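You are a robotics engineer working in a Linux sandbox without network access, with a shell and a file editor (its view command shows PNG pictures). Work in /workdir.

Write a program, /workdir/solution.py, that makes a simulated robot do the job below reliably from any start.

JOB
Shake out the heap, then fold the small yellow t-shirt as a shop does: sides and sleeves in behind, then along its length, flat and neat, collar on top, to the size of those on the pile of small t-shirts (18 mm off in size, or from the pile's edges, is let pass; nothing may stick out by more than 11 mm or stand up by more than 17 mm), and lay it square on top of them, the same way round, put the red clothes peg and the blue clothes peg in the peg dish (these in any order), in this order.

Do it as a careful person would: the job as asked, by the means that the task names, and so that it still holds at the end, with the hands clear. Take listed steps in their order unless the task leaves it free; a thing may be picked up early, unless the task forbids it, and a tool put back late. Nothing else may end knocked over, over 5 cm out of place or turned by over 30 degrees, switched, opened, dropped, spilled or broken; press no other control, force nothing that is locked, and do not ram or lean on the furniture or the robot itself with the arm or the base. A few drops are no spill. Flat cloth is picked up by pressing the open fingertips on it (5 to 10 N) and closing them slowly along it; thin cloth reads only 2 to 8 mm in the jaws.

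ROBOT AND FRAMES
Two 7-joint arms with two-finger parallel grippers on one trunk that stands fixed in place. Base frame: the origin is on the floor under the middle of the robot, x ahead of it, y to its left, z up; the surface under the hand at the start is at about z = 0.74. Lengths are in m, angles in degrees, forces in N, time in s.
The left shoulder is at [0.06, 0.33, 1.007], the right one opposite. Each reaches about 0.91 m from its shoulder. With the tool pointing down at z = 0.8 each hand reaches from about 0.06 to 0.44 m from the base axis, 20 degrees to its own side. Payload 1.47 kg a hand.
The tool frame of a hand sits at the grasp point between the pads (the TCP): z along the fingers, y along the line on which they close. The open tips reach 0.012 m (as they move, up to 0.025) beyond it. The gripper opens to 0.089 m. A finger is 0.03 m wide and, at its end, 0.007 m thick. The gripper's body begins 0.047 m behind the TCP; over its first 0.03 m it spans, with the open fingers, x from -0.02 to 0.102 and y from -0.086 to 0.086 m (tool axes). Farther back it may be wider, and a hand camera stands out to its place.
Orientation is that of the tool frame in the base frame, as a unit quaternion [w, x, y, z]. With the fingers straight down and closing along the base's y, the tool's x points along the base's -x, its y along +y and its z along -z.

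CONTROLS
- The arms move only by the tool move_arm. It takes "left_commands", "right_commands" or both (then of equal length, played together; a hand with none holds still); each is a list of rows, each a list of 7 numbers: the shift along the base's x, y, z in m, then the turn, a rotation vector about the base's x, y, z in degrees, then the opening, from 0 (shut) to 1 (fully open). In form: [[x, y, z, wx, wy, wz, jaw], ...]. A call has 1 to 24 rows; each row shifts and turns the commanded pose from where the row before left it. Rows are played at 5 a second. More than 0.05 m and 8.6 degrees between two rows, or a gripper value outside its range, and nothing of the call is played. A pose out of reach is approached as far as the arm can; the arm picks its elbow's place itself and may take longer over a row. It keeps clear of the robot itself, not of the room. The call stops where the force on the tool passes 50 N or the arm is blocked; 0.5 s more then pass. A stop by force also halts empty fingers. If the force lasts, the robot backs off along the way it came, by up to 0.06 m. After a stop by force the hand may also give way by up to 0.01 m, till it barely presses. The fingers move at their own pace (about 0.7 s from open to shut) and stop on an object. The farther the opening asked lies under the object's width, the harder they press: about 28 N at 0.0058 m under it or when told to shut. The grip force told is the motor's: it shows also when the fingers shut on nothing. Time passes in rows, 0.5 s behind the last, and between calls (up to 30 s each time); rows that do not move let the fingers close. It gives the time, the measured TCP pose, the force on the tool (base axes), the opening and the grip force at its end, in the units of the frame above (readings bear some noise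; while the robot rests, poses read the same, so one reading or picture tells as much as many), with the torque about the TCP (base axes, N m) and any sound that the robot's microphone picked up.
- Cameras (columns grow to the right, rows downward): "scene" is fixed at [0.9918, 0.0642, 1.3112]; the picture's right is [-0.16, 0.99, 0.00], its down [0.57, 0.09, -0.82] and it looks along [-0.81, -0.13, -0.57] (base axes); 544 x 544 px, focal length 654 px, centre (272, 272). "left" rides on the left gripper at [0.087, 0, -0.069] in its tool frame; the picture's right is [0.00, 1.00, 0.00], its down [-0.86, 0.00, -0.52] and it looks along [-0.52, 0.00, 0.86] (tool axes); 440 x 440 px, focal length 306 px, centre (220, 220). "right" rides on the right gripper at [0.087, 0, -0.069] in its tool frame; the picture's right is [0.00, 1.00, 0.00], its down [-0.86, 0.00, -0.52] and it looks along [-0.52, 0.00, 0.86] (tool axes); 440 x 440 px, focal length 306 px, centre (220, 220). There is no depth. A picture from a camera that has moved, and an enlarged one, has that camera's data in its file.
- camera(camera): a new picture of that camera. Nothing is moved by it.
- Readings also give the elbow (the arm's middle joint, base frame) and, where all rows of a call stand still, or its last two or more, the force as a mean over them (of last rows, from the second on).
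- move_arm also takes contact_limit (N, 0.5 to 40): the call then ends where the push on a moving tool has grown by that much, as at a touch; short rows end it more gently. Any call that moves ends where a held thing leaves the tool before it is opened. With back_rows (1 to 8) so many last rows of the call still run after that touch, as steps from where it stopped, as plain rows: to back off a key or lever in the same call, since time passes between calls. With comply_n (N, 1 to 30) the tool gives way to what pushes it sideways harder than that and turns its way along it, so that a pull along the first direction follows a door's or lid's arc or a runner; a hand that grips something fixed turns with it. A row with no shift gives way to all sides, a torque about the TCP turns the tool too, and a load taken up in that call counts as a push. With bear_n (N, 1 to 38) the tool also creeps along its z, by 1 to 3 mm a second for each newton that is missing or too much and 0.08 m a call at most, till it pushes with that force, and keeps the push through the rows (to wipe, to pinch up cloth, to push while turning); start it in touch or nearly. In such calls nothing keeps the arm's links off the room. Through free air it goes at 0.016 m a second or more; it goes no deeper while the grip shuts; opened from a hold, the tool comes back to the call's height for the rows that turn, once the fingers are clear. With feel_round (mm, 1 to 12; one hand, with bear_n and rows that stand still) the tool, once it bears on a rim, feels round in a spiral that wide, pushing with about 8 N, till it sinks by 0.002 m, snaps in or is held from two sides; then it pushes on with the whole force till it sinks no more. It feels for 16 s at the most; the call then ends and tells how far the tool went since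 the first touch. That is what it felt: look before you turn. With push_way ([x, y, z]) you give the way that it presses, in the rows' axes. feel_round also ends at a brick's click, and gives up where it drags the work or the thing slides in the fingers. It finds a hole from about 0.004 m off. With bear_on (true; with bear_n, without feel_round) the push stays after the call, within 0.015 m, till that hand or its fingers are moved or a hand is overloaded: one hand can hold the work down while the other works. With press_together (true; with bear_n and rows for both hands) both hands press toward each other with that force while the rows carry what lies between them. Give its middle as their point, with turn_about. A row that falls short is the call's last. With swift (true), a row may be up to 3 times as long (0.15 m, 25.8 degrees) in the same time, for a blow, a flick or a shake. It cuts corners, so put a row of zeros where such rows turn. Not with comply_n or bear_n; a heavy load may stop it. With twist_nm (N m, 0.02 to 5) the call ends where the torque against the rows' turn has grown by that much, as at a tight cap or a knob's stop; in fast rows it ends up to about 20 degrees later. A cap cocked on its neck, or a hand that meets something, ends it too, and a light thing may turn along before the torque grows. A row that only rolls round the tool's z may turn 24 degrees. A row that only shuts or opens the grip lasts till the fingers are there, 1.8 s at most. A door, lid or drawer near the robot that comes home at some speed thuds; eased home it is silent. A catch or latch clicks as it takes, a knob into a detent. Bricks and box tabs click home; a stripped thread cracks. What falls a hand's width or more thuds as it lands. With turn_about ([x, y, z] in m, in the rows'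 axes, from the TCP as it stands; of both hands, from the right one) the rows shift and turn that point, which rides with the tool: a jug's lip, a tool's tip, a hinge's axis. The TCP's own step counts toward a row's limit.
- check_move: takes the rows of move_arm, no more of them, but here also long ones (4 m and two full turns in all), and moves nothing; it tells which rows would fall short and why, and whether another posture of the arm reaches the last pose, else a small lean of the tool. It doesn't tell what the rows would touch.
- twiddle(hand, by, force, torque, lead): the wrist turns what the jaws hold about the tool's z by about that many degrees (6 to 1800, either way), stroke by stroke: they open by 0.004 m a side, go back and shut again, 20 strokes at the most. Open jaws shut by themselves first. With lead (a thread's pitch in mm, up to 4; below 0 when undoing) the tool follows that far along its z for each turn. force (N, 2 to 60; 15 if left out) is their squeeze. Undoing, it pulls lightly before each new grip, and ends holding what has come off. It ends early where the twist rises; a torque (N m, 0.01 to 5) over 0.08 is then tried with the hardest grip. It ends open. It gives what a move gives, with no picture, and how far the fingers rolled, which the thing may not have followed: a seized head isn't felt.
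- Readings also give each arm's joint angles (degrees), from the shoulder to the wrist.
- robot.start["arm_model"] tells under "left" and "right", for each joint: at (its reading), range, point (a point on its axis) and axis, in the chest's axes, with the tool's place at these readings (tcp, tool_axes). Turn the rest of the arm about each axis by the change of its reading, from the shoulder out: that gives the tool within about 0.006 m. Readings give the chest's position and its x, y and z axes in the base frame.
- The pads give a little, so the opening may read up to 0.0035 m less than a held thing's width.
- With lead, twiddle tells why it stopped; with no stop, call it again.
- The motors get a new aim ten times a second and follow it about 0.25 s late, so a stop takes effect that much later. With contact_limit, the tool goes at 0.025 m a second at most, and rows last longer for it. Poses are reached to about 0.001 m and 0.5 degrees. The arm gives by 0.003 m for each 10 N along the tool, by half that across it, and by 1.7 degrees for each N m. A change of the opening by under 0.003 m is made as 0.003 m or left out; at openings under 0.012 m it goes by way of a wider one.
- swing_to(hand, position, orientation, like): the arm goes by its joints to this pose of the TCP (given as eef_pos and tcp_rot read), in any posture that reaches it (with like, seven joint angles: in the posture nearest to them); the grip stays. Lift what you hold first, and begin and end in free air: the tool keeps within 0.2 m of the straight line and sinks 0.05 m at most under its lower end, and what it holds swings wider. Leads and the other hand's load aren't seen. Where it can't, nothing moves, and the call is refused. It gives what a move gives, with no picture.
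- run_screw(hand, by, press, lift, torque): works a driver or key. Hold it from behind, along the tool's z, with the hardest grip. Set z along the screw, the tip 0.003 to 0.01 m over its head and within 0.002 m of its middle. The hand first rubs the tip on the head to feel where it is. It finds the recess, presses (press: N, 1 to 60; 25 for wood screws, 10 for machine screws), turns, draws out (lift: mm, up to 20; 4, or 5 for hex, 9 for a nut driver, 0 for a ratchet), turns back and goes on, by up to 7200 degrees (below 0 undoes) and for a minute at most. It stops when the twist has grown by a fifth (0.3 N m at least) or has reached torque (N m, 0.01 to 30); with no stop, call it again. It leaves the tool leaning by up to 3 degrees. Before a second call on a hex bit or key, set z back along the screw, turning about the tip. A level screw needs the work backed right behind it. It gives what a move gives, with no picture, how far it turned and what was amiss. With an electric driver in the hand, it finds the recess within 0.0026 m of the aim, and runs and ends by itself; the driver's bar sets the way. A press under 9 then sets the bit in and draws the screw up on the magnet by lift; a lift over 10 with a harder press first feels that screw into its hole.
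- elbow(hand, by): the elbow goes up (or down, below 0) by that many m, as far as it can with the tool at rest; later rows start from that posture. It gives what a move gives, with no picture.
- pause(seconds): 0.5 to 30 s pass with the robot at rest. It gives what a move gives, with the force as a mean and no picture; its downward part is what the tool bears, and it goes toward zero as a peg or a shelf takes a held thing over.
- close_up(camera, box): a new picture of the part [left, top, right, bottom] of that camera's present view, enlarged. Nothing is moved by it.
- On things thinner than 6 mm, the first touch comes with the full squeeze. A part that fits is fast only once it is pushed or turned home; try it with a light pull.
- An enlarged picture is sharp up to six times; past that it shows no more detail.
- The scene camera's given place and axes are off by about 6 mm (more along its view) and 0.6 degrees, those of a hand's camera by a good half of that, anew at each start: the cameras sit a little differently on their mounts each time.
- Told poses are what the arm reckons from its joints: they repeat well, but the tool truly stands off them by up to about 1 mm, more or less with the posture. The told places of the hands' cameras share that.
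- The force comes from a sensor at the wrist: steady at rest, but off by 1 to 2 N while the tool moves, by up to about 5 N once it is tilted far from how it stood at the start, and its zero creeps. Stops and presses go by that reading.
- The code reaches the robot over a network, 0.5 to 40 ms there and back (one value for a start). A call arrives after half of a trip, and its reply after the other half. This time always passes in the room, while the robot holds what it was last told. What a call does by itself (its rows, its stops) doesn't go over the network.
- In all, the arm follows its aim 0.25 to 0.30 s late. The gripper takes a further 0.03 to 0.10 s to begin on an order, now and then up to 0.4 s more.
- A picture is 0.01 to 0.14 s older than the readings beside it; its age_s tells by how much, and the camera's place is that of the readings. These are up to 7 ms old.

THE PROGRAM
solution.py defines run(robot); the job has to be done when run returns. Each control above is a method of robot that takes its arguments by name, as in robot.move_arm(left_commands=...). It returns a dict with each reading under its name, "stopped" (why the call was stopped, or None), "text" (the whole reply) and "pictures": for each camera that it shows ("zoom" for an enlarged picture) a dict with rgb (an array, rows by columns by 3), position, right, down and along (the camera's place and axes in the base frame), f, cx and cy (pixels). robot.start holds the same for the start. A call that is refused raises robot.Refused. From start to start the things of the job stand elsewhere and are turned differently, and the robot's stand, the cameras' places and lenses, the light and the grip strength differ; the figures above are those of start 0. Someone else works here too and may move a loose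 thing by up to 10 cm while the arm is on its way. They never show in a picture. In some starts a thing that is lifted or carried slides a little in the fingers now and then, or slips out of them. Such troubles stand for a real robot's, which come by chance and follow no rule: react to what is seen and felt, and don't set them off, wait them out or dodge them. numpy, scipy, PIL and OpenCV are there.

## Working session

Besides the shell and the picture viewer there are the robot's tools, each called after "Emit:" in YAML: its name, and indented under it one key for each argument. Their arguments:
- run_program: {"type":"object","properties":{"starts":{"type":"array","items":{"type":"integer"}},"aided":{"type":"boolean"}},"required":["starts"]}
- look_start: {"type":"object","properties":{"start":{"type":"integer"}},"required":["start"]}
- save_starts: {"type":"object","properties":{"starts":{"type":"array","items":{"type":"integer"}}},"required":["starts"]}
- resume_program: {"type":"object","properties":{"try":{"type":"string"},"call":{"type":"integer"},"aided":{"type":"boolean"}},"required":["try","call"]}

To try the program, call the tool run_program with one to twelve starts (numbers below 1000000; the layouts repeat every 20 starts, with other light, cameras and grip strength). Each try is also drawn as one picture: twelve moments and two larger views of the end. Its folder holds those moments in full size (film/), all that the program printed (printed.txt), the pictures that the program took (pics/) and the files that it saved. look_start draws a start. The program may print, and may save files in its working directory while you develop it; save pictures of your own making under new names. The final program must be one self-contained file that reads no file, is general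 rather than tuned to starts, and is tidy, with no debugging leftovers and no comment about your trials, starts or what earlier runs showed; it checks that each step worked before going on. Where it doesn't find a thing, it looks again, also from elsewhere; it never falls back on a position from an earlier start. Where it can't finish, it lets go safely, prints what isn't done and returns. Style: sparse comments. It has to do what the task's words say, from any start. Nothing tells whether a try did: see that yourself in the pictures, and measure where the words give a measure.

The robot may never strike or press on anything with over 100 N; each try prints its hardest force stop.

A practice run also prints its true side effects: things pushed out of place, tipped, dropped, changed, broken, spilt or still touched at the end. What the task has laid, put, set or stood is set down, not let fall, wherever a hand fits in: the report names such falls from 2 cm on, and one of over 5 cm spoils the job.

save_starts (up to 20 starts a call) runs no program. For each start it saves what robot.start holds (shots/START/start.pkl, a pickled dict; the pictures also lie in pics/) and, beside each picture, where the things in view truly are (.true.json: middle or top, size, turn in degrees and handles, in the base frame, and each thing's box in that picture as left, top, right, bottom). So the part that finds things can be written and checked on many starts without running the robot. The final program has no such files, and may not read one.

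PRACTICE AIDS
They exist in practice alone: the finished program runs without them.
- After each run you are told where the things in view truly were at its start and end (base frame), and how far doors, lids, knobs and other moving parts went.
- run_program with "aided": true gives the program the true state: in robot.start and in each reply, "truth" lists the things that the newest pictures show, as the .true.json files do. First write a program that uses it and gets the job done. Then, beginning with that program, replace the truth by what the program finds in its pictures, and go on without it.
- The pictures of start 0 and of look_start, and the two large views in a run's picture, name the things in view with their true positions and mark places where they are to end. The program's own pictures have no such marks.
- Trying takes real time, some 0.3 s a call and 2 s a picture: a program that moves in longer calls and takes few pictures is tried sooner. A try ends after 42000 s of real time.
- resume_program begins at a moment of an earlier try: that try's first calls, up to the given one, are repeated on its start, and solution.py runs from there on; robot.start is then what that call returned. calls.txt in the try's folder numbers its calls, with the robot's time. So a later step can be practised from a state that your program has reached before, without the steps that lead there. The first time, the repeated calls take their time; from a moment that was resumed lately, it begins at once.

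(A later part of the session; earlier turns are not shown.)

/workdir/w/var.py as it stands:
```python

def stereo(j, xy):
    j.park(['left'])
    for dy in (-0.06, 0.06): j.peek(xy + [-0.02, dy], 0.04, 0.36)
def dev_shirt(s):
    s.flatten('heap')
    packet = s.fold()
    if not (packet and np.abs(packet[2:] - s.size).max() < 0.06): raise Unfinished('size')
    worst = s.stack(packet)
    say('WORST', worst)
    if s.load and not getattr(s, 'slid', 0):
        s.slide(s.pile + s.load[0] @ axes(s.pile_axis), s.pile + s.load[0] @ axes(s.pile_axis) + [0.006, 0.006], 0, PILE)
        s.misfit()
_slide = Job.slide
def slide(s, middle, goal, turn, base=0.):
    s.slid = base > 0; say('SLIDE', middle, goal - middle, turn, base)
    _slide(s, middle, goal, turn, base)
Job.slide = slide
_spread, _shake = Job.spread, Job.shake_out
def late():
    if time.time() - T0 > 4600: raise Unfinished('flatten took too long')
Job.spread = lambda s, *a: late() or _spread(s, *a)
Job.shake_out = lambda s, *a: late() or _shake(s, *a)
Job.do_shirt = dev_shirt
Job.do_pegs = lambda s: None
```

```bash
cd /workdir; wc -l w/head.py w/consts.py w/vis.py w/arms.py w/job.py w/var.py w/tail.py w/dbg.py; cat w/mk.sh; cat w/head.py w/consts.py w/arms.py
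```

```text
  137 w/head.py
   22 w/consts.py
  232 w/vis.py
  192 w/arms.py
  686 w/job.py
   25 w/var.py
   12 w/tail.py
   35 w/dbg.py
 1341 total
cd /workdir/w; cat head.py consts.py dbg.py vis.py arms.py job.py ${1:-tail.py} > ../solution.py
from itertools import product

import cv2
import numpy as np
from numpy.linalg import norm
from scipy.spatial.transform import Rotation as Rot
from scipy.stats import theilslopes

TABLE = 0.74
HANDS = ('left', 'right')
SHOULDER = {'left': np.array([0.06, 0.33, 1.007]), 'right': np.array([0.06, -0.33, 1.007])}
POSTURE = {'left': [30, 10, 0, 80, 0, 100, 0], 'right': [10, 10, 0, 80, 0, 100, 0]}
FULL = 0.089
NIB = 0.024
UP = np.array([0., 0., 1.])


def unit(v):
    return np.asarray(v, float) / (norm(v) + 1e-12)


def way(degrees):
    return np.array([np.cos(np.radians(degrees)), np.sin(np.radians(degrees))])


def angle(v):
    return np.degrees(np.arctan2(v[1], v[0]))


def wrap(a, period=360):
    return (a + period / 2) % period - period / 2


def leftof(v):
    return np.array([-v[1], v[0]])


def at(xy, height):
    return np.array([xy[0], xy[1], TABLE + height])


def tilt(toward, lean):
    e = way(toward)
    return Rot.from_rotvec(np.radians(lean) * np.array([e[1], -e[0], 0]))


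def facing(heading, lean=0.):
    """Fingers down, camera toward heading, fingertips leaning that way."""
    return tilt(heading, lean) * Rot.from_euler('z', heading, degrees=True) * Rot.from_euler('x', 180, degrees=True)


def fingertips(xy, height, rot, width):
    """Where the nib has to be for the open fingers to reach down to that height."""
    rise = np.abs(rot.inv().apply(UP)[:2]) @ (0.014, width / 2 + 0.007)
    return at(xy, height + rise) + shortening(width) * rot.apply(UP)


def shortening(width):
    return NIB + 0.030 - np.sqrt(0.055 ** 2 - (width / 2 - 0.0089) ** 2)


def azimuth(hand, p):
    return angle(np.asarray(p)[:2] - SHOULDER[hand][:2])


def stretch(hand, nib, rot):
    """Distance from shoulder to wrist that a fingertip pose asks for."""
    z = rot.apply(UP)
    flange = np.asarray(nib) - (0.247 + NIB) * z - SHOULDER[hand]
    return norm(flange - 0.076 * unit(flange - (flange @ z) * z))


def reaching(hand, nib, rot, limit=0.618):
    """The orientation rot, leant away from the shoulder or toward it as far as the reach needs."""
    leans = range(0, 88, 3) if stretch(hand, nib, rot) > 0.215 else range(0, -34, -3)
    tries = [tilt(azimuth(hand, nib), lean) * rot for lean in leans]
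    return min(tries, key=lambda r: beyond(0.215 - stretch(hand, nib, r), stretch(hand, nib, r) - limit))


def stance(hand, xy, heading, least=0):
    """The heading and lean nearest to those asked for that reach a place on the table."""
    own = azimuth(hand, xy)
    for share in np.linspace(0, 1, 11):
        h = heading + (own - heading) * share
        for lean in range(least, max(least, int(16 + 32 * share)) + 1, 2):
            if stretch(hand, at(xy, 0.03), facing(h, lean)) < 0.625:
                return h, lean
    return own, 48


def natural(hand, xy, heading):
    """The heading or its opposite, whichever is easier on the wrist."""
    return azimuth(hand, xy) + wrap(heading - azimuth(hand, xy), 180)


def span(hand, xy):
    return norm(np.asarray(xy)[:2] - SHOULDER[hand][:2])


def heading_of(rot):
    return angle(rot.apply([0, 1, 0])) + 90


def abreast(u, roll=0.):
    """Orientations for two hands side by side that close along u, their tips leaning that way by roll."""
    return {hand: tilt(angle(u), roll) * facing(angle(u) - 90, lean) for hand, lean in zip(HANDS, (22, -4))}


def axes(u):
    return np.array([u, leftof(u)])


def pusher(xy, normal, lean, roll):
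    """The pose in which the fingers touch the pile's edge at xy: tips first if lean is above 0, and shut if rolled."""
    cos, sin = way(abs(lean))
    height = 0.003 + 0.015 * sin + 0.0001 * abs(roll)
    back = 0.015 * cos if lean > 0 else (0.015 + (0.035 - height) * sin) / cos
    rot = facing(normal + 180 * (lean <= 0), abs(lean)) * Rot.from_euler('x', roll, degrees=True)
    return at(xy - back * way(normal), height) + (0 if roll else 0.012) * rot.apply(UP), rot, 0. if roll else 1.


def corners(middle, u, length, width):
    return np.array([middle + a * length / 2 * u + b * width / 2 * leftof(u) for a, b in ((1, 1), (1, -1), (-1, -1), (-1, 1))])


def around(xy, r):
    return [xy] + [xy + r * way(a) for a in (0, 90, -90, 180)]


def cheapest(cost, *ranges):
    return min(product(*ranges), key=lambda choice: cost(*choice))


def beyond(*excesses):
    return sum(max(0, e) for e in excesses)




PILE = 0.041
PRESS = 5
PEG_LEAN = 15
STEPS = 9
HOLD = 0.07
GIVE = 0.0003
HEM_BITE = 0.032
LINE = way(-42)
WAIST = np.linspace(0.05, 0.22, 12)
SIDE = np.linspace(0.03, 0.4, 20)
OUTLINE = (0, 0.175), (0.14, 0.175), (0.27, 0.205), (0.36, 0.22), (0.43, 0.18)
ARC = (0, 0.03, 0), (0.23, 0.012, 0.3), (0.6, 0.012, 0.35), (0.9, 0.016, 0.15), (1, 0.016, 0)
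HEM_ARC = (0, 0.035), (0.23, 0.152), (0.6, 0.178), (0.82, 0.118), (0.92, 0.072), (1, 0.022)
RETREAT = (0.001, 0.0015), (0.003, 0.0035), (0.011, 0.0065), (0.031, 0.027), (0.031, 0.07)
ASKEW = {'left': 0.1, 'right': 0.15}
SLACK = {'left': {1: 0.004, -1: 0.02}, 'right': {1: 0.03, -1: 0.04}}
HULL = np.array([(x, side * y, z) for x, y, z in ((0.016, 0.028, 0), (-0.016, 0.028, 0), (0, 0.048, -0.04), (0.02, 0.072, -0.071),
                                                  (-0.02, 0.072, -0.071), (0.102, 0.025, -0.075), (-0.035, 0, -0.1)) for side in (1, -1)])
DODGES = sorted(product(np.arange(0, 0.15, 0.007), (0, 25, -25, 55, -55), (0, 26)), key=lambda d: d[0] + 0.0003 * (abs(d[1]) + d[2]))
BACKWARD = sorted(product((0, -7, -14), (0, 15, -15, 28, -28)), key=lambda t: abs(t[1]) - 2 * t[0])


class Unfinished(Exception):
    pass


class Arms:
    """Moves the hands; places are those of the shut fingertips."""

    def __init__(self, robot):
        self.robot = robot
        self.now = robot.start
        self.jaw = {h: 1. for h in HANDS}
        self.grip = {}
        self.room = None

    def rot(self, hand):
        return Rot.from_quat(np.roll(self.now[hand + '_tcp_rot'], -1))

    def nib(self, hand):
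        return np.array(self.now[hand + '_eef_pos']) + NIB * self.rot(hand).apply(UP)

    def force(self, hand):
        return np.array(self.now[hand + '_force'])

    def holding(self, hands):
        return [h for h in hands if self.now[h + '_width'] > 0.0009]

    def there(self, hand, nib, slack=0.012):
        return norm(self.nib(hand) - nib) < slack

    def play(self, rows, **options):
        for i in range(0, len(next(iter(rows.values()))), 24):
            part = {h + '_commands': np.array(r[i:i + 24], float).tolist() for h, r in rows.items()}
            self.now = self.robot.move_arm(**part, **options)
            for h in rows:
                self.jaw[h] = part[h + '_commands'][-1][6]
            if self.now['stopped']:
                return False
        return True

    def move(self, paths, step=0.048, **options):
        """paths: for each hand a list of (nib, orientation, opening); what is left out stays."""
        last = {h: (self.nib(h), self.rot(h), self.jaw[h]) for h in paths}
        rows = {h: [] for h in paths}
        turn = 8.4 * min(2.5, max(1, step / 0.048))
        for stops in zip(*paths.values()):
            legs, n = {}, 1
            for h, stop in zip(paths, stops):
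                p0, r0, j0 = last[h]
                p1, r1, j1 = last[h] = [*stop, *last[h][len(stop):]]
                spin = (r1 * r0.inv()).as_rotvec(degrees=True)
                shift = p1 - p0 - NIB * (r1.apply(UP) - r0.apply(UP))
                n = max(n, int(np.ceil(max(norm(shift) / step, norm(spin) / turn) - 1e-6)))
                legs[h] = shift, spin, j0, j1
            for h, (shift, spin, j0, j1) in legs.items():
                rows[h] += [[*shift / n, *spin / n, j] for j in np.linspace(j0, j1, n + 1)[1:]]
        return self.play(rows, swift=step > 0.049, **options)

    def swing(self, hand, nib, rot):
        self.now = self.robot.swing_to(hand=hand, position=(nib - NIB * rot.apply(UP)).tolist(),
                                       orientation=np.roll(rot.as_quat(), 1).tolist(), like=POSTURE[hand])

    def askew(self, hand):
        """How far the elbow has strayed sideways from above the line between shoulder and wrist."""
        wrist = self.nib(hand) - 0.27 * self.rot(hand).apply(UP)
        return abs((self.now[hand + '_elbow'] - SHOULDER[hand])[:2] @ leftof(way(azimuth(hand, wrist))))

    def travel(self, poses):
        """Takes empty hands to (nib, orientation, opening), clear of what lies on the table."""
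        def path(hand):
            start, (nib, rot, jaw) = self.nib(hand), poses[hand]
            turn = (rot * self.rot(hand).inv()).as_rotvec()
            vias = [(np.maximum(start + share * (nib - start), [-1, -2, TABLE + 0.135]), Rot.from_rotvec(share * turn) * self.rot(hand))
                    for share in (0.2, 0.85)]
            return vias + [(nib, rot, jaw)]
        for hands in (list(poses), *([h] for h in poses)):
            hands = [h for h in hands if not self.there(h, poses[h][0], 0.02) or self.jaw[h] != poses[h][2]
                     or (poses[h][1] * self.rot(h).inv()).magnitude() > 0.08]
            if hands:
                self.move({h: path(h) for h in hands}, 0.11)
        for hand in poses:
            if self.askew(hand) > ASKEW[hand] or self.now[hand + '_elbow'][1] > SHOULDER['left'][1] + 0.04:
                self.raise_elbow(hand)
        return all(self.there(h, poses[h][0], 0.02) for h in poses)

    def raise_elbow(self, hand):
        try:
            self.now = self.robot.elbow(hand=hand, by=0.2)
        except self.robot.Refused:
            pass

    def untwist(self, hand):
        """Swings an arm whose shoulder or wrist has turned over back to its usual posture."""
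        joints = self.now[hand + '_joint angles']
        if abs(joints[2]) > 85 or abs(joints[4]) > 120:
            pose = self.nib(hand), self.rot(hand), self.jaw[hand]
            high = np.maximum(pose[0], [-1, -2, TABLE + 0.2])
            if not self.there(hand, high):
                self.move({hand: [(high,)]}, 0.11)
            try:
                self.swing(hand, high, pose[1])
            except self.robot.Refused as trouble:
                say('     > swing refused', trouble)
            self.travel({hand: pose})

    def above(self, hand, nib):
        rot = reaching(hand, nib, self.grip[hand])
        return next(nib + z * UP for z in np.arange(0, 0.2, 0.01) if self.room.hand_gap(nib + z * UP, rot) > 0.002 or z > 0.11)

    def carry(self, paths, step=0.048):
        """Takes held cloth through places, above what stands there; tells whether every hand still holds it."""
        paths = {h: [self.above(h, p) for p in path] for h, path in paths.items()}
        for _ in range(3):
            self.move({h: [(p, reaching(h, p, self.grip[h])) for p in path] for h, path in paths.items()}, step)
            if len(self.holding(paths)) < len(paths):
                return False
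            if all(self.there(h, path[-1], 0.02) for h, path in paths.items()) \
                    or any(word in (self.now['stopped'] or '') for word in ('force', 'blocked')):
                break
            passed = min(np.argmin(norm(np.array(path) - self.nib(h), axis=1)) for h, path in paths.items())
            paths = {h: path[min(passed + 1, len(path) - 1):] for h, path in paths.items()}
        return True

    def pinch(self, targets, width=0.04, lift=0.03):
        """Picks up flat cloth; targets: for each hand a place and an orientation."""
        if not all(targets.values()):
            return False
        poses = {}
        for h, (nib, rot) in targets.items():
            self.grip[h] = rot
            rise = np.abs(rot.inv().apply(UP)[:2]) @ (0.012, width / 2)
            poses[h] = nib + (0.002 + rise) * UP + shortening(width) * rot.apply(UP), rot
        if not self.travel({h: (p + 0.07 * UP, r, width / FULL) for h, (p, r) in poses.items()}):
            return False
        self.move({h: [(p + z * UP, r) for z in (0.04, 0.018, 0.004, 0)] for h, (p, r) in poses.items()})
        if not all(self.there(h, p, 0.014) for h, (p, r) in poses.items()):
            self.release(targets)
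            return False
        rows = {}
        for h in targets:
            trim = np.clip((self.force(h)[2] - 5) * 0.0003, -0.0015, 0.006)
            rock = 0.0012 * way(heading_of(self.grip[h]))
            rows[h] = [[*rock * (-1) ** k, trim * (k == 0), 0, 0, 0, width / FULL * max(0, 1 - (k + 1) / 4)]
                       for k in range(8)] + [[0, 0, lift / 3, 0, 0, 0, 0], [0, 0, lift * 2 / 3, 0, 0, 0, 0]]
        self.play(rows)
        if len(self.holding(targets)) < len(targets):
            self.move({h: [(np.r_[self.nib(h)[:2], p[2] + 0.008],)] for h, (p, r) in poses.items()})
            self.release(targets)
            return False
        return True

    def gather(self, edges, u, bite, clear):
        """Takes all layers at an edge of folded cloth: one finger bears on them, the other sweeps in along the table."""
        self.grip.update(abreast(u))
        wide = bite + clear

        def stop(hand, width, height, thick=0.):
            rot = abreast(u, np.degrees(np.arcsin(min(0.28, thick / (width + 0.007)))))[hand]
            return fingertips(edges[hand] + (bite - width / 2) * u, height, rot, width), rot, width / FULL

        if not self.travel({h: stop(h, wide, 0.07) for h in edges}):
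            return False
        self.untwist('right')
        free = {h: self.force(h)[2] for h in edges}
        self.move({h: [stop(h, wide, z) for z in (0.04, 0.02, 0.008, 0.004)] for h in edges})
        if all(self.there(h, stop(h, wide, 0.004)[0], 0.01) for h in edges):
            seat = {}
            for h in edges:
                load = self.force(h)[2] - free[h]
                thick = self.nib(h)[2] - stop(h, wide, 0)[0][2] - 0.0005 * beyond(3 - load)
                seat[h] = -GIVE * (max(load, 3) + 3), max(thick, 0.002)
            say('  seat', seat)
            self.move({h: [stop(h, wide, *seat[h])] * 2 for h in edges})
            widths = np.linspace(wide, 0.008, round(wide / 0.007))[1:]
            self.move({h: [stop(h, w, *seat[h]) for w in widths] + [(*stop(h, 0.008, *seat[h])[:2], 0.)] * 3 for h in edges})
            self.move({h: [(self.nib(h) + 0.015 * UP,)] for h in edges})
            if len(self.holding(edges)) == len(edges):
                return True
        self.release(edges, -u)
        return False

    def release(self, hands, away=np.zeros(2)):
        def path(hand):
            nibs = [self.nib(hand) + [*far * away, up] for far, up in RETREAT]
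            return [(nib, reaching(hand, nib, self.rot(hand), 0.624), 0.3) for nib in nibs]
        self.move({h: path(h) for h in hands})

    def shake(self, hands, size):
        self.play({h: [[0, 0, -size, 0, 0, 0, 0], [0] * 7, [0, 0, size, 0, 0, 0, 0], [0] * 7] * 2 for h in hands},
                  swift=True)
        return len(self.holding(hands)) == len(hands)
```

```bash
cd /workdir; cat w/job.py
```

```text
class Job:
    def __init__(self, robot):
        self.robot, self.arms = robot, Arms(robot)
        self.steps = self.gaze = 0
        self.rest = {'left': (np.array([0.6, 0.27, 1.06]), facing(0), 1.),
                     'right': (np.array([0.45, -0.28, 1.24]), facing(0, 33), 1.)}
        self.things = {height: np.zeros(GN, 'u1') for height in (0.012, 0.03, 0.1)}
        self.pile_home = self.load = None

    # Looking

    def look(self, height=0.005):
        return View(self.robot.camera(camera='right')['pictures']['right'], height)

    def peek(self, xy, height, distance):
        """A view from straight above a place."""
        rot = facing(self.gaze, 31.3)
        nib = at(xy - 0.05 * distance * way(self.gaze), height + distance) - rot.apply([0.087, 0, -0.069 - NIB])
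        self.arms.travel({'right': (nib, reaching('right', nib, rot), 1.)})
        self.arms.untwist('right')
        return self.look(height)

    def find(self, name, pick, places, height, distance=0.4):
        """Looks from place to place until a thing lies in the middle of the view."""
        for xy in places:
            for _ in range(3):
                self.view = self.peek(np.asarray(xy, float), height, distance)
                thing = pick(self.view)
                if thing is None:
                    break
                if norm(thing.centre - xy) < 0.12 * distance:
                    return thing
                xy = thing.centre
        raise Unfinished(f'{name} was not found')

    def park(self, hands=HANDS):
        self.arms.travel({h: self.rest[h] for h in hands})
        for hand in hands:
            joints = self.arms.now[hand + '_joint angles']
            if not self.arms.there(hand, self.rest[hand][0], 0.03) or np.abs(np.subtract(joints, POSTURE[hand])).max() > 80:
                self.arms.swing(hand, *self.rest[hand][:2])

    def let_go(self):
        """Sets down what the hands hold and draws them back."""
        arms = self.arms
        for hand in HANDS:
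            if arms.jaw[hand] < 0.2 and arms.holding([hand]):
                arms.move({hand: [(at(arms.nib(hand), 0.01),)]}, 0.02, contact_limit=5)
            arms.release([hand])
        arms.travel(self.rest)

    def home(self):
        """Takes both hands back and looks at the shirt."""
        self.park()
        self.view = self.look()
        self.note(self.view)
        self.shirt = self.view.shirt() or self.find('the yellow t-shirt', View.shirt, around(self.base + [0.2, 0], 0.2), 0.005, 0.55)
        self.arms.room = self.chart()

    def note(self, view):
        """Adds the dish and the pegs to the things that are kept clear of."""
        for colour, height, least, most in (('teal', 0.03, 0.002, 0.02), ('blue', 0.012, 0.0003, 0.003), ('red', 0.012, 0.0003, 0.003)):
            for thing in view.things(colour, least, most):
                if thing.centre[0] > self.edge and thing.centre[1] > self.pile[1] + 0.2:
                    self.things[height] |= thing.mask

    def chart(self, *places):
        """The room that is left by the things, by the pile and by further places for the pile."""
        piles = [filled(corners(*pose, *self.size)) for pose in ((self.pile, self.pile_axis), *places)]
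        return Room({**self.things, PILE: np.max(piles, 0)})

    def find_pile(self, places):
        if self.load:
            middle, u, *_ = self.packet(places[0], angle(self.pile_axis) + self.load[1], PILE)
            self.pile_axis = way(angle(u) - self.load[1])
            self.pile = middle - self.load[0] @ axes(self.pile_axis)
        else:
            top = self.find('the pile', lambda v: next(iter(v.things('green', 0.01)), None), places, PILE - 0.004)
            self.pile, self.pile_axis, *size = top.frame(0)
            if not self.pile_home:
                self.size = np.add(size, (0.025, 0.016))
        self.arms.room = self.chart()
        say('pile', self.pile, angle(self.pile_axis), self.size)

    def packet(self, near, guess, base=0.):
        """Middle, axis (from fold to collar), length and width of the folded shirt."""
        self.shirt = self.find('the folded t-shirt', View.shirt, around(near, 0.2), base + 0.012)
        middle, u, _, width = self.shirt.frame(guess)
        along = (self.shirt.edge - middle)[np.abs((self.shirt.edge - middle) @ leftof(u)) < 0.075] @ u
        back, front = np.median(along[along < 0]), np.percentile(along[along > 0], 95)
        say('packet', middle + (front + back) / 2 * u, angle(u), front - back, width)
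        return middle + (front + back) / 2 * u, u, front - back, width

    def survey(self):
        for hand in HANDS:
            self.arms.swing(hand, *self.rest[hand][:2])
        heap = self.find('the yellow t-shirt', View.shirt, around(np.array([0.5, -0.27]), 0.22), 0.005, 0.56)
        views = [self.view] + [self.peek(np.array([x, heap.centre[1] + y]), 0.005, 0.52) for x, y in ((0.61, 0.15), (0.69, 0.24))]
        self.edge = views[0].table_edge(heap.centre)
        self.find_pile([b.centre for b in views[0].things('green', 0.004)[:1]] + around(heap.centre - [0, 0.35], 0.2))
        for mask in tall_things(views[1:]):
            self.things[0.1] |= mask
        for view in views[:2]:
            self.note(view)
        self.arms.room = self.chart()
        self.base, self.bearing = self.site()
        self.rest['left'][0][:] = 0.56, self.base[1] + 0.44, 1.02
        self.rest['right'][0][:2] = self.base + [0.05, -0.03]
        say('survey', heap.centre, self.edge, self.base, angle(self.bearing))
        self.home()

    # Choosing places

    def site(self):
        """Where the shirt is to lie flat: the middle of its hem, and its axis."""
        def pose(y, turn):
            return np.array([max(0.385, self.edge + 0.032 + 0.175 * abs(way(turn)[1])), y]), way(turn)

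        def cost(y, turn):
            origin, u = pose(y, turn)
            spot = lambda along, out, height=0.: at(origin + along * u + out * leftof(u), height)
            crowded = beyond(*(0.035 - self.arms.room.gap(spot(along, side * out)) for along, out in OUTLINE for side in (1, -1)),
                             0.01 - self.arms.room.gap([spot(along, 0.27, 0.07) for along in (0.33, 0.39)]))
            strained = beyond(span('left', spot(0, -0.16)) - 0.82, spot(0, 0.175)[1] + 0.06,
                              norm(spot(0.43, 0.16, 0.41) - SHOULDER['left']) - 0.895)
            return crowded + strained + 0.1 * abs(y + 0.24) + 0.0005 * abs(turn)
        return pose(*cheapest(cost, np.arange(-0.36, -0.15, 0.01), range(-15, 16, 3)))

    def stand(self, hand, xy, heading, least=0):
        """The pinch nearest to that asked for at which the hand fits between the other things."""
        frame = axes(self.pile_axis)
        inner = self.pile + np.clip(frame @ (xy - self.pile), 0.04 - self.size / 2, self.size / 2 - 0.04) @ frame
        if norm(inner - xy) < 0.07 and norm(self.shirt.points - inner, axis=1).min() < RES:
            return at(inner, PILE), facing(*stance(hand, inner, heading, least))
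        for shift, turn, lean in DODGES:
            nib = at(np.maximum(xy + shift * unit(self.shirt.centre - xy), [self.edge + 0.02, -2]), 0)
            rot = facing(*stance(hand, nib, heading + turn, max(least, lean)))
            if self.arms.room.hand_gap(nib, rot) > 0.007:
                say('  stand', hand, xy, shift, turn, lean)
                return nib, rot

    def strain(self, middle, u):
        """By how much a pile at that place is out of reach of two hands that lay the shirt on it."""
        left = middle + HOLD * leftof(u)
        return beyond(span('left', left + 0.11 * u) - 0.84, span('left', left - 0.14 * u) - 0.865,
                      0.28 - span('right', middle - HOLD * leftof(u) - 0.14 * u))

    def berth(self):
        """Places and axes for the pile and, beside it, for the folded shirt, where both hands reach them."""
        def pile_cost(x, y, turn):
            shift, spin = [x, y] - self.pile, turn - angle(self.pile_axis)
            return norm(shift) + 0.6 * abs(shift @ way(turn - spin / 2)) + 0.002 * abs(spin) + 0.02 * beyond(abs(spin) - 170 * norm(shift)) \
                + 20 * self.strain(np.array([x, y]), way(turn)) + 2 * beyond(y + 0.46)

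        def shirt_cost(x, y, turn):
            middle, u = np.array([x, y]), way(turn)
            hands = {h: at(middle - 0.11 * u + side * HOLD * leftof(u), 0.015) for h, side in zip(HANDS, (1, -1))}
            outline = corners(middle, u, *self.size)
            outline = np.vstack([outline + share * (np.roll(outline, 1, 0) - outline) for share in (0, 0.25, 0.5, 0.75)])
            return 0.05 * norm(middle - self.shirt.centre) + 0.0003 * abs(turn - pile_turn) + beyond(
                0.03 - room.gap(np.c_[outline, np.full(16, TABLE)]), span('left', middle + 0.066 * way(32)) - 0.775,
                0.43 - span('right', hands['right']), *(0.012 - room.hand_gap(hands[h], rot) for h, rot in abreast(u, 12).items()))
        *pile, pile_turn = cheapest(pile_cost, self.edge + np.arange(0.115, 0.35, 0.015), np.arange(-0.6, -0.35, 0.01), range(0, 31, 5))
        room = self.chart((np.array(pile), way(pile_turn)))
        *shirt, shirt_turn = cheapest(shirt_cost, np.arange(max(0.52, self.edge + 0.16), 0.7, 0.015), np.arange(-0.28, -0.1, 0.01), (0, 10, 20, 30))
        say('berth', np.array(pile), pile_turn, np.array(shirt), shirt_turn, shirt_cost(*shirt, shirt_turn))
        return (np.array(pile), pile_turn), (np.array(shirt), shirt_turn + 180)

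    # Shaking out

    def trail(self, hand):
        """Lays the hanging shirt down in a line that ends near the robot, to the left."""
        end, length = self.base + [0.04, 0.17], 0.55 if hand == 'right' else 0.25
        self.arms.grip[hand] = facing(-20)
        if self.arms.carry({hand: [at(end + length * LINE, 0.6)]}, 0.08):
            self.arms.carry({hand: [at(end + (length - 0.05) * LINE, 0.54), at(end + 0.03 * LINE, 0.05), at(end, 0.012)]}, 0.06)
        self.arms.release([hand])

    def shake_out(self, corner, bite):
        arms = self.arms
        xy, out = self.shirt.inside(corner, bite)
        hand = 'right' if stretch('right', at(xy, 0.03), facing(azimuth('right', xy), 44)) < 0.625 else 'left'
        if not arms.pinch({hand: self.stand(hand, xy, natural(hand, xy, angle(out)))}, 0.045):
            return None
        held = arms.carry({hand: [at(arms.nib(hand), 0.2)]}, 0.1)
        arms.grip[hand] = facing(0)
        if held and arms.carry({hand: [at(self.base + [0.18, -0.06 if hand == 'right' else 0.08], 0.62)]}, 0.1) \
                and arms.shake([hand], 0.09):
            self.trail(hand)
            return 'line'
        arms.release([hand])
        return 'heap'

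    def landing(self, middle, across, gap):
        """The place nearest to middle at which both hands come down clear of other things."""
        def cost(*shift):
            total = norm(shift)
            for hand, side in zip(HANDS, (-1, 1)):
                nib = at(middle + shift + side * across * gap / 2, 0.012)
                total += 8 * beyond(0.015 - self.arms.room.hand_gap(nib, reaching(hand, nib, self.arms.grip[hand])), span(hand, nib) - 0.84)
            return total
        return middle if cost(0, 0) == 0 else middle + cheapest(cost, (-0.03, 0, 0.03), np.arange(-0.08, 0.05, 0.02))

    def spread(self, tips, bite, middle, across, drag, hang, travel):
        """Holds the shirt taut by two corners, shakes it and lays it down, the hands ending at middle."""
        arms = self.arms
        spots = [self.shirt.inside(tip, bite)[0] for tip in tips]
        grips = {h: self.stand(h, xy, natural(h, xy, angle(spots[1] - spots[0]))) for h, xy in zip(HANDS, spots)}
        if not all(grip and span(h, grip[0]) < 0.86 for h, grip in grips.items()):
            return 'heap'
        line = grips['right'][0] - grips['left'][0]
        if norm(line) < 0.22:
            return 'heap'
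        if not arms.pinch(grips):
            return None
        for h in HANDS:
            arms.grip[h] = facing(np.clip(wrap(heading_of(arms.grip[h]) + angle(across) - angle(line)), -130, 110))
        gap = min(norm(line) - 0.03, 0.41)

        def both(stops, step=0.048):
            return arms.carry({h: [at(xy + side * across * gap / 2, z) for xy, z in stops]
                               for h, side in zip(HANDS, (-1, 1))}, step)

        room = next((t for t in np.arange(travel, 0.2, -0.01)
                     if norm(at(middle - t * drag - across * gap / 2, hang) - SHOULDER['left']) < 0.895), 0.2)
        fling = drag[0] < 0 and room < travel - 0.015
        high = [(middle - (room - (0.2 if fling else 0.13 * (drag[0] < 0))) * drag, hang + 0.07)]
        held, pull = both(high, 0.08), 0
        for _ in range(7):
            pull = (arms.force('left') - arms.force('right'))[:2] @ across / 2
            if not held or pull > 0.9:
                break
            gap += 0.016
            held = both(high)
        gap -= max(0, pull - 1) * 0.004
        end = self.landing(middle, across, gap) if drag[0] > 0 else middle
        begin = end - room * drag
        say('gap', gap, pull, 'travel', room, fling, end - middle)
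        down = [(end - 0.04 * drag, 0.04), (end, 0.012)]
        held = held and arms.shake(HANDS, 0.06)
        if held and fling:
            # Where the arms are too short, the shirt is swung forward and set down at the end of its swing.
            swing = [(0.137, 0.07), (0.078, 0.07), (0.02, 0.07), (0.012, 0.04), (0.025, -0.015)]
            held = both([(begin + back * drag, hang + z) for back, z in swing] + down, 0.07)
        elif held:
            held = both([(begin, hang + 0.02)]) and both([(begin + 0.01 * drag, hang)] + down, 0.055)
        if held:
            arms.release(HANDS)
            return 'spread'
        keeper = arms.holding(HANDS)[:1]
        self.park([h for h in HANDS if h not in keeper])
        for hand in keeper:
            self.trail(hand)
        return 'line' if keeper else 'heap'

    def align(self, side, stations, expected):
        """Moves the shirt's axis so that one flank lies at the expected distance from it."""
        seen = self.shirt.flank(self.origin, self.axis, side, stations)
        if (seen < 0).sum() < len(seen) / 2:
            slope, shift = theilslopes(side * (seen - expected)[seen > 0], stations[seen > 0], method='joint')[:2]
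            self.origin = self.origin + shift * leftof(self.axis)
            self.axis = unit(self.axis + slope * leftof(self.axis))

    def extent(self):
        """Moves the origin to the hem and tells how far the collar lies from it."""
        along, across = (self.shirt.edge - self.origin) @ self.axis, (self.shirt.edge - self.origin) @ leftof(self.axis)
        near = along[(np.abs(across) < 0.08) & (along < along.mean())]
        hem = np.median(near) if len(near) else along.min()
        self.origin = self.origin + hem * self.axis
        return along.max() - hem

    def lies_flat(self, hem):
        """Sets the shirt's axis from its hem and tells whether it lies open and flat."""
< truncated lines 276-415 >
...gth, np.sum(sides, 0))
            hem = self.end_of(self.origin + 0.1 * u, u)
            if length < 0.33 or attempt == 4 or not hem:
                return length < 0.33
            overhang = self.edge + 0.016 - min(xy[0] for xy in hem.values())
            if overhang > 0:
                middle = self.origin + 0.2 * u
                self.slide(middle, middle + (overhang + 0.018) * u, 0)
            elif self.arms.gather(hem, u, HEM_BITE, 0.009):
                self.hem_over(hem, length)
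            self.home()

    def fold(self):
        """Folds the flat shirt; gives the result's middle, axis, length and width."""
        if self.fold_side(1):
            self.align(1, SIDE, self.crease(SIDE))
            if self.fold_side(-1) and self.fold_length():
                return self.packet(self.shirt.centre, angle(self.axis))

    # Stacking

    def slide(self, middle, goal, turn, base=0.):
        """Presses the open fingertips of both hands on the folded shirt, and moves and turns it where it lies."""
        arms = self.arms

        def stop(hand, share, z):
            v = way(76 + turn * (share - 0.5)) * (1 if hand == 'left' else -1)
            nib = at(middle + share * (goal - middle) + 0.066 * v, base + z)
            return nib, reaching(hand, nib + 0.02 * UP, facing(angle(v)), 0.628)

        if not arms.travel({h: (*stop(h, 0, 0.07), 1.) for h in HANDS}):
            return
        arms.move({h: [stop(h, 0, z) for z in (0.04, 0.02, 0.008, 0.002)] for h in HANDS})
        low = {h: arms.nib(h)[2] - TABLE - base - np.clip((PRESS - arms.force(h)[2]) * 0.0012, -0.003, 0.005) for h in HANDS}
        arms.move({h: [stop(h, share, low[h]) for share in (0, 0, *np.linspace(0.1, 1, 10))] for h in HANDS}, bear_n=PRESS)
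        arms.move({h: [(arms.nib(h) + z * UP,) for z in (0.02, 0.065)] for h in HANDS})

    def turn_round(self, packet, goal, wanted):
        """Turns the folded shirt clockwise until its axis points the wanted way, and brings it to a place."""
        for attempt in range(4):
            middle, u = packet[:2]
            turn = (wanted - angle(u) - 40) % 360 - 320
            if abs(turn) < 10 + 2 * attempt and norm(goal - middle) < 0.02:
                break
            steps = max(1, np.ceil(-turn / 88))
            place_next = np.array([goal[0], middle[1] + (goal[1] - middle[1]) / steps])
            self.slide(middle, place_next, turn / steps)
            self.park(['left'])
            packet = self.packet(place_next, angle(u) + turn / steps)
        return packet

    def plan_push(self, goal, wanted):
        """The push on an edge of the pile that takes it nearest to a place and axis: its lean and its stops."""
        shift, turn = goal - self.pile, wrap(wanted - angle(self.pile_axis))
        shares, plans = np.linspace(0, 1, 5), []
        for quarter, skew in product(range(4), range(-24, 25, 6)):
            normal, depth, spin = angle(self.pile_axis) + 90 * quarter, self.size[quarter % 2] / 2, turn
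            for _ in range(2):
                far = max(0.003, shift @ way(normal + skew + spin / 2))
                spin = np.clip(turn, -4 - 200 * far, 4 + 200 * far)
            middles = self.pile + far * (shares * way(normal + skew + spin * shares / 2)).T
            aside = -depth * np.tan(np.radians(skew)) - 0.0064 * np.radians(spin) / max(far, 0.05)
            stops = [(m - depth * way(a) + aside * leftof(way(a)), a) for m, a in zip(middles, normal + spin * shares)]
            options = [(16, 0)] * bool(abs(wrap(normal - azimuth('right', stops[0][0]))) < 110) + BACKWARD
            tilts = next((t for t in options if all(0.16 < stretch('right', *pusher(*s, *t)[:2]) < 0.614 for s in stops[::4])), None)
            if tilts:
                cost = norm(goal - middles[-1]) + 0.0015 * abs(turn - spin) + 0.0001 * abs(skew) + 0.0004 * beyond(abs(tilts[1]), -tilts[0])
                plans.append((cost, tilts, stops, middles[-1], spin))
        return min(plans, key=lambda plan: plan[0])[1:]

    def push_pile(self, goal, wanted):
        arms = self.arms
        tilts, stops, expected, spin = self.plan_push(goal, wanted)
        say('push', tilts, stops[0], 'to', expected, angle(self.pile_axis) + spin)
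        for clear in (0.02, 0.045):
            (start, rot, jaw), (end, _, _) = (pusher(xy - clear * way(a), a, *tilts) for xy, a in stops[::4])
            if not arms.travel({'right': (start + 0.1 * UP, rot, jaw)}):
                break
            arms.move({'right': [(start + 0.045 * UP, rot)]})
            if arms.move({'right': [(start, rot)]}, 0.02, contact_limit=6):
                self.pile_home = self.pile_home or (self.pile, angle(self.pile_axis))
                arms.move({'right': [pusher(*stop, *tilts) for stop in stops] + [(end + 0.003 * UP,), (end + 0.1 * UP,)]}, 0.025)
                self.pile, self.pile_axis = expected, way(angle(self.pile_axis) + spin)
                break
        self.find_pile(around(self.pile, 0.2))

    def restore_pile(self):
        """Pushes the pile back to where it stood."""
        if not self.pile_home:
            return
        goal, wanted = self.pile_home
        self.park(['left'])
        self.find_pile(around(self.pile, 0.2))
        for attempt in range(6):
            off = norm(goal - self.pile)
            if max(off, 0.002 * abs(wanted - angle(self.pile_axis))) < 0.007 + 0.003 * attempt:
                break
            self.push_pile(goal + (off > 0.07) * np.array([-0.006, 0.025]), wanted)
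        if norm(goal - self.pile) > 0.04:
            raise Unfinished('the pile is not back in its place')
        self.pile_home = None

    def lift(self, edges, u, bite, drop):
        """Lifts the folded shirt by its open end; puts it back if a half of it stays behind."""
        arms = self.arms
        if not arms.gather(edges, u, bite, 0.022):
            return False
        stops = (0, 0.02), (0.02, 0.07), (0.08, 0.16), (0.14, PILE + drop + 0.025)
        paths = {h: [at(xy + (bite + far) * u, z) for far, z in stops] for h, xy in edges.items()}
        if arms.carry({h: path[1:] for h, path in paths.items()}, 0.04):
            along, across = axes(u) @ (GRID[opened(self.look().yellow, 0.004) > 0] - np.mean(list(edges.values()), 0)).T
            behind = np.sum((along < bite + 0.05) & (np.abs(across) < 0.1)) * RES ** 2
            say('  behind', behind)
            if behind < 0.003:
                return True
        self.lay_over({h: path[-2::-1] for h, path in paths.items()}, 0.04, -u)
        return False

    def lay_on_pile(self, spots, drop):
        """Lays the hanging shirt on the pile, fold first and front up; spots: where it is held, from its middle."""
        arms, ahead = self.arms, self.pile_axis
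        arms.grip.update(abreast(ahead))
        ends = {h: self.pile + spot @ axes(ahead) for h, spot in spots.items()}
        starts = {h: at(xy - (drop + 0.012) * ahead, PILE + drop + 0.025) for h, xy in ends.items()}
        arc = (drop - 0.004, drop - 0.005), (0.6 * drop, 0.7 * drop), (0.2 * drop, 0.33 * drop), (0.012, 0.035), (0, 0.016)
        if arms.carry({h: [p + share * (arms.nib(h) - p) for share in (0.12, 0.03, 0)] for h, p in starts.items()}, 0.045) and \
                arms.carry({h: [at(xy - back * ahead, PILE + z) for back, z in arc] for h, xy in ends.items()}, 0.035):
            arms.release(HANDS, 1.3 * ahead)
            return True
        for hand in arms.holding(HANDS):
            self.park([h for h in HANDS if h != hand])
            self.trail(hand)
        return False

    def misfit(self):
        """Looks at the shirt on the pile; tells how far its edges lie beyond the pile's: near, right, far and left."""
        self.park(['left'])
        middle, u, *size = self.packet(self.pile, angle(self.pile_axis), PILE)
        self.load = axes(self.pile_axis) @ (middle - self.pile), wrap(angle(u) - angle(self.pile_axis))
        spots = (self.shirt.edge - self.pile) @ axes(self.pile_axis).T
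        edges = np.r_[-np.percentile(spots, 3, 0), np.percentile(spots, 97, 0)] - np.tile(self.size / 2, 2)
        say('RESULT', edges, self.load, np.array(size))
        return edges

    def stack(self, packet):
        """Brings the pile within reach of both hands and lays the shirt on it; gives the worst edge's error."""
        self.find_pile(around(self.pile, 0.2))
        berth, beside = self.berth()
        packet = self.turn_round(packet, *beside)
        for attempt in range(6):
            if self.strain(self.pile, self.pile_axis) < 0.008 + 0.005 * attempt and self.pile[0] > self.edge + 0.08:
                break
            self.push_pile(*berth)
        for bite in (0.038, 0.045, 0.052):
            middle, u, length, _ = packet = self.packet(packet[0], angle(packet[1]))
            edges, drop = self.end_of(middle, -u), length - bite - 0.012
            if edges and length < 0.29 and self.lift(edges, -u, bite, drop):
                break
            self.park(['left'])
        else:
            return np.inf
        if not self.lay_on_pile({h: axes(u) @ (xy - middle) * [1, -1] - [bite, 0] for h, xy in edges.items()}, drop):
            return np.inf
        edges = self.misfit()
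        for attempt in range(3):
            off, turn = (edges[2:] - edges[:2]) / 2 @ axes(self.pile_axis), self.load[1]
            if norm(off) < 0.006 + 0.002 * attempt and abs(turn) < 3 + attempt or norm(off) > 0.06:
                break
            self.slide(self.pile + off, self.pile, -turn, PILE)
            edges = self.misfit()
        return np.abs(edges).max()

    def do_shirt(self):
        state = 'heap'
        for tries_left in (2, 1, 0):
            self.flatten(state)
            packet, worst = self.fold(), np.inf
            if packet and np.abs(packet[2:] - self.size).max() < (0.022 if tries_left else 0.06):
                worst = self.stack(packet)
            if worst < 0.02 or not tries_left:
                break
            for miss in range(5):
                self.home()
                state = self.shake_out(self.shirt.tip(way(60 + 30 * miss)), 0.02)
                if state:
                    self.load = None
                    break
            self.restore_pile()
            self.home()
            state = state or 'heap'
        if worst >= 0.02:
            raise Unfinished('the t-shirt does not lie neatly folded on the pile')

    # Pegs

    def peg_grip(self, view, colour, xy, heading):
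        """The place and opening at which the fingers fit beside a peg."""
        others = [b.mask for kind in ('red', 'blue', 'teal') if kind != colour for b in view.things(kind, 0.0003, 0.02)]
        room, u = Room({0.03: np.max(others + [np.zeros(GN, 'u1')], 0)}), way(heading)

        def cost(along, across, width):
            tips = corners(xy + along * u + across * leftof(u), u, 0.03, width + 0.016)
            tips = np.vstack([tips, (tips + tips[::-1]) / 2])
            return 3 * beyond(0.006 - room.gap([at(p, 0) for p in tips])) + 0.4 * abs(along) + abs(across) - width / 2
        along, across, width = cheapest(cost, (0, 0.008, -0.008), np.linspace(-0.006, 0.006, 7), (0.045, 0.039, 0.033))
        return xy + along * u + across * leftof(u), width, along

    def put_peg(self, colour, side):
        arms = self.arms
        beside = np.array([self.edge + 0.2, self.base[1] + 0.33])

        def pick(kind, least, most):
            return lambda view: min((b for b in view.things(kind, least, most) if b.centre[1] > self.base[1] - 0.1
                                     and b.centre[0] > self.edge), key=lambda b: norm(b.centre - beside), default=None)

        find_peg, find_dish = pick(colour, 0.0004, 0.003), pick('teal', 0.005, 0.02)
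        middle, lying = beside + [0.04, 0], beside - [0.1, 0]
        for attempt in range(7):
            middle, u, length, width = self.find('the peg dish', find_dish, [middle] + around(beside, 0.2), 0.027, 0.3).frame(0)
            u = u if length > width else way(natural('right', middle, angle(u) + 90))
            peg = find_peg(View(self.view.pic, 0.012))
            if peg and np.abs([u, leftof(u)] @ (peg.centre - middle)).max() < 0.035:
                return
            if attempt == 6:
                raise Unfinished(f'the {colour} peg is not in the dish')
            peg = self.find(f'the {colour} peg', find_peg, [peg.centre if peg else lying] + around(beside, 0.2), 0.008, 0.24)
            lying, heading = peg.centre, natural('right', peg.centre, angle(peg.long_axis()))
            rot = facing(heading, PEG_LEAN)
            xy, opening, along = self.peg_grip(self.view, colour, lying, heading)
            if not arms.travel({'right': (at(xy, 0.06), rot, opening / FULL)}):
                continue
            close = find_peg(self.look(0.008))
            if close is None or norm(close.centre - lying) > 0.015:
                continue
            xy = xy + (close.centre - lying) / 2
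            say('peg', colour, lying, close.centre, xy, heading, opening, 'dish', middle, angle(u))
            arms.move({'right': [(at(xy, 0.03), rot)]})
            arms.move({'right': [(at(xy, 0.001), rot)]}, 0.01, contact_limit=4)
            low = arms.nib('right')[2] - TABLE
            if low < 0.009:
                arms.play({'right': [[0, 0, 0.0015, 0, 0, 0, 0.33], [0, 0, 0, 0, 0, 0, 0.1], [0, 0, 0, 0, 0, 0, 0.1]]})
            arms.move({'right': [(at(xy, 0.043), rot)]}, 0.025)
            grip = arms.now['right_width']
            if low > 0.009 or not 0.0095 < grip < 0.026:
                arms.move({'right': [(at(xy, low + 0.008), rot), (at(xy, low + 0.008), rot, 0.4), (at(xy, 0.07), rot)]})
                continue
            goal, turned = middle + side * 0.012 * leftof(u) + along * u, facing(*stance('right', middle, angle(u), PEG_LEAN))
            if arms.move({'right': [(at(goal, 0.043), turned)]}, 0.035) and arms.there('right', at(goal, 0.043)):
                arms.move({'right': [(at(goal, low + 0.001), turned)]}, 0.01, contact_limit=3)
                if arms.nib('right')[2] - TABLE > low + 0.019:
                    arms.move({'right': [(at(goal, 0.043), turned), (at(xy, 0.043), rot), (at(xy, low + 0.003), rot)]}, 0.03)
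            arms.play({'right': [[0, 0, z, 0, 0, 0, (grip + 0.008) / FULL] for z in (0, 0, 0.004, 0.015, 0.03)]})

    def do_pegs(self):
        self.rest['left'], self.gaze = (np.array([0.68, 0.27, 1.22]), facing(0, 45), 1.), 45
        self.park(['left'])
        self.put_peg('red', -1)
        self.put_peg('blue', 1)


def run(robot):
    job = Job(robot)
    undone = []
    for step in (job.survey, job.do_shirt, job.restore_pile, job.do_pegs, job.park):
        try:
            step()
        except (Unfinished, robot.Refused) as trouble:
            undone.append(str(trouble))
            job.let_go()
            if step == job.survey:
                break
    print('Not done: ' + '; '.join(undone) if undone else 'Done.')
```

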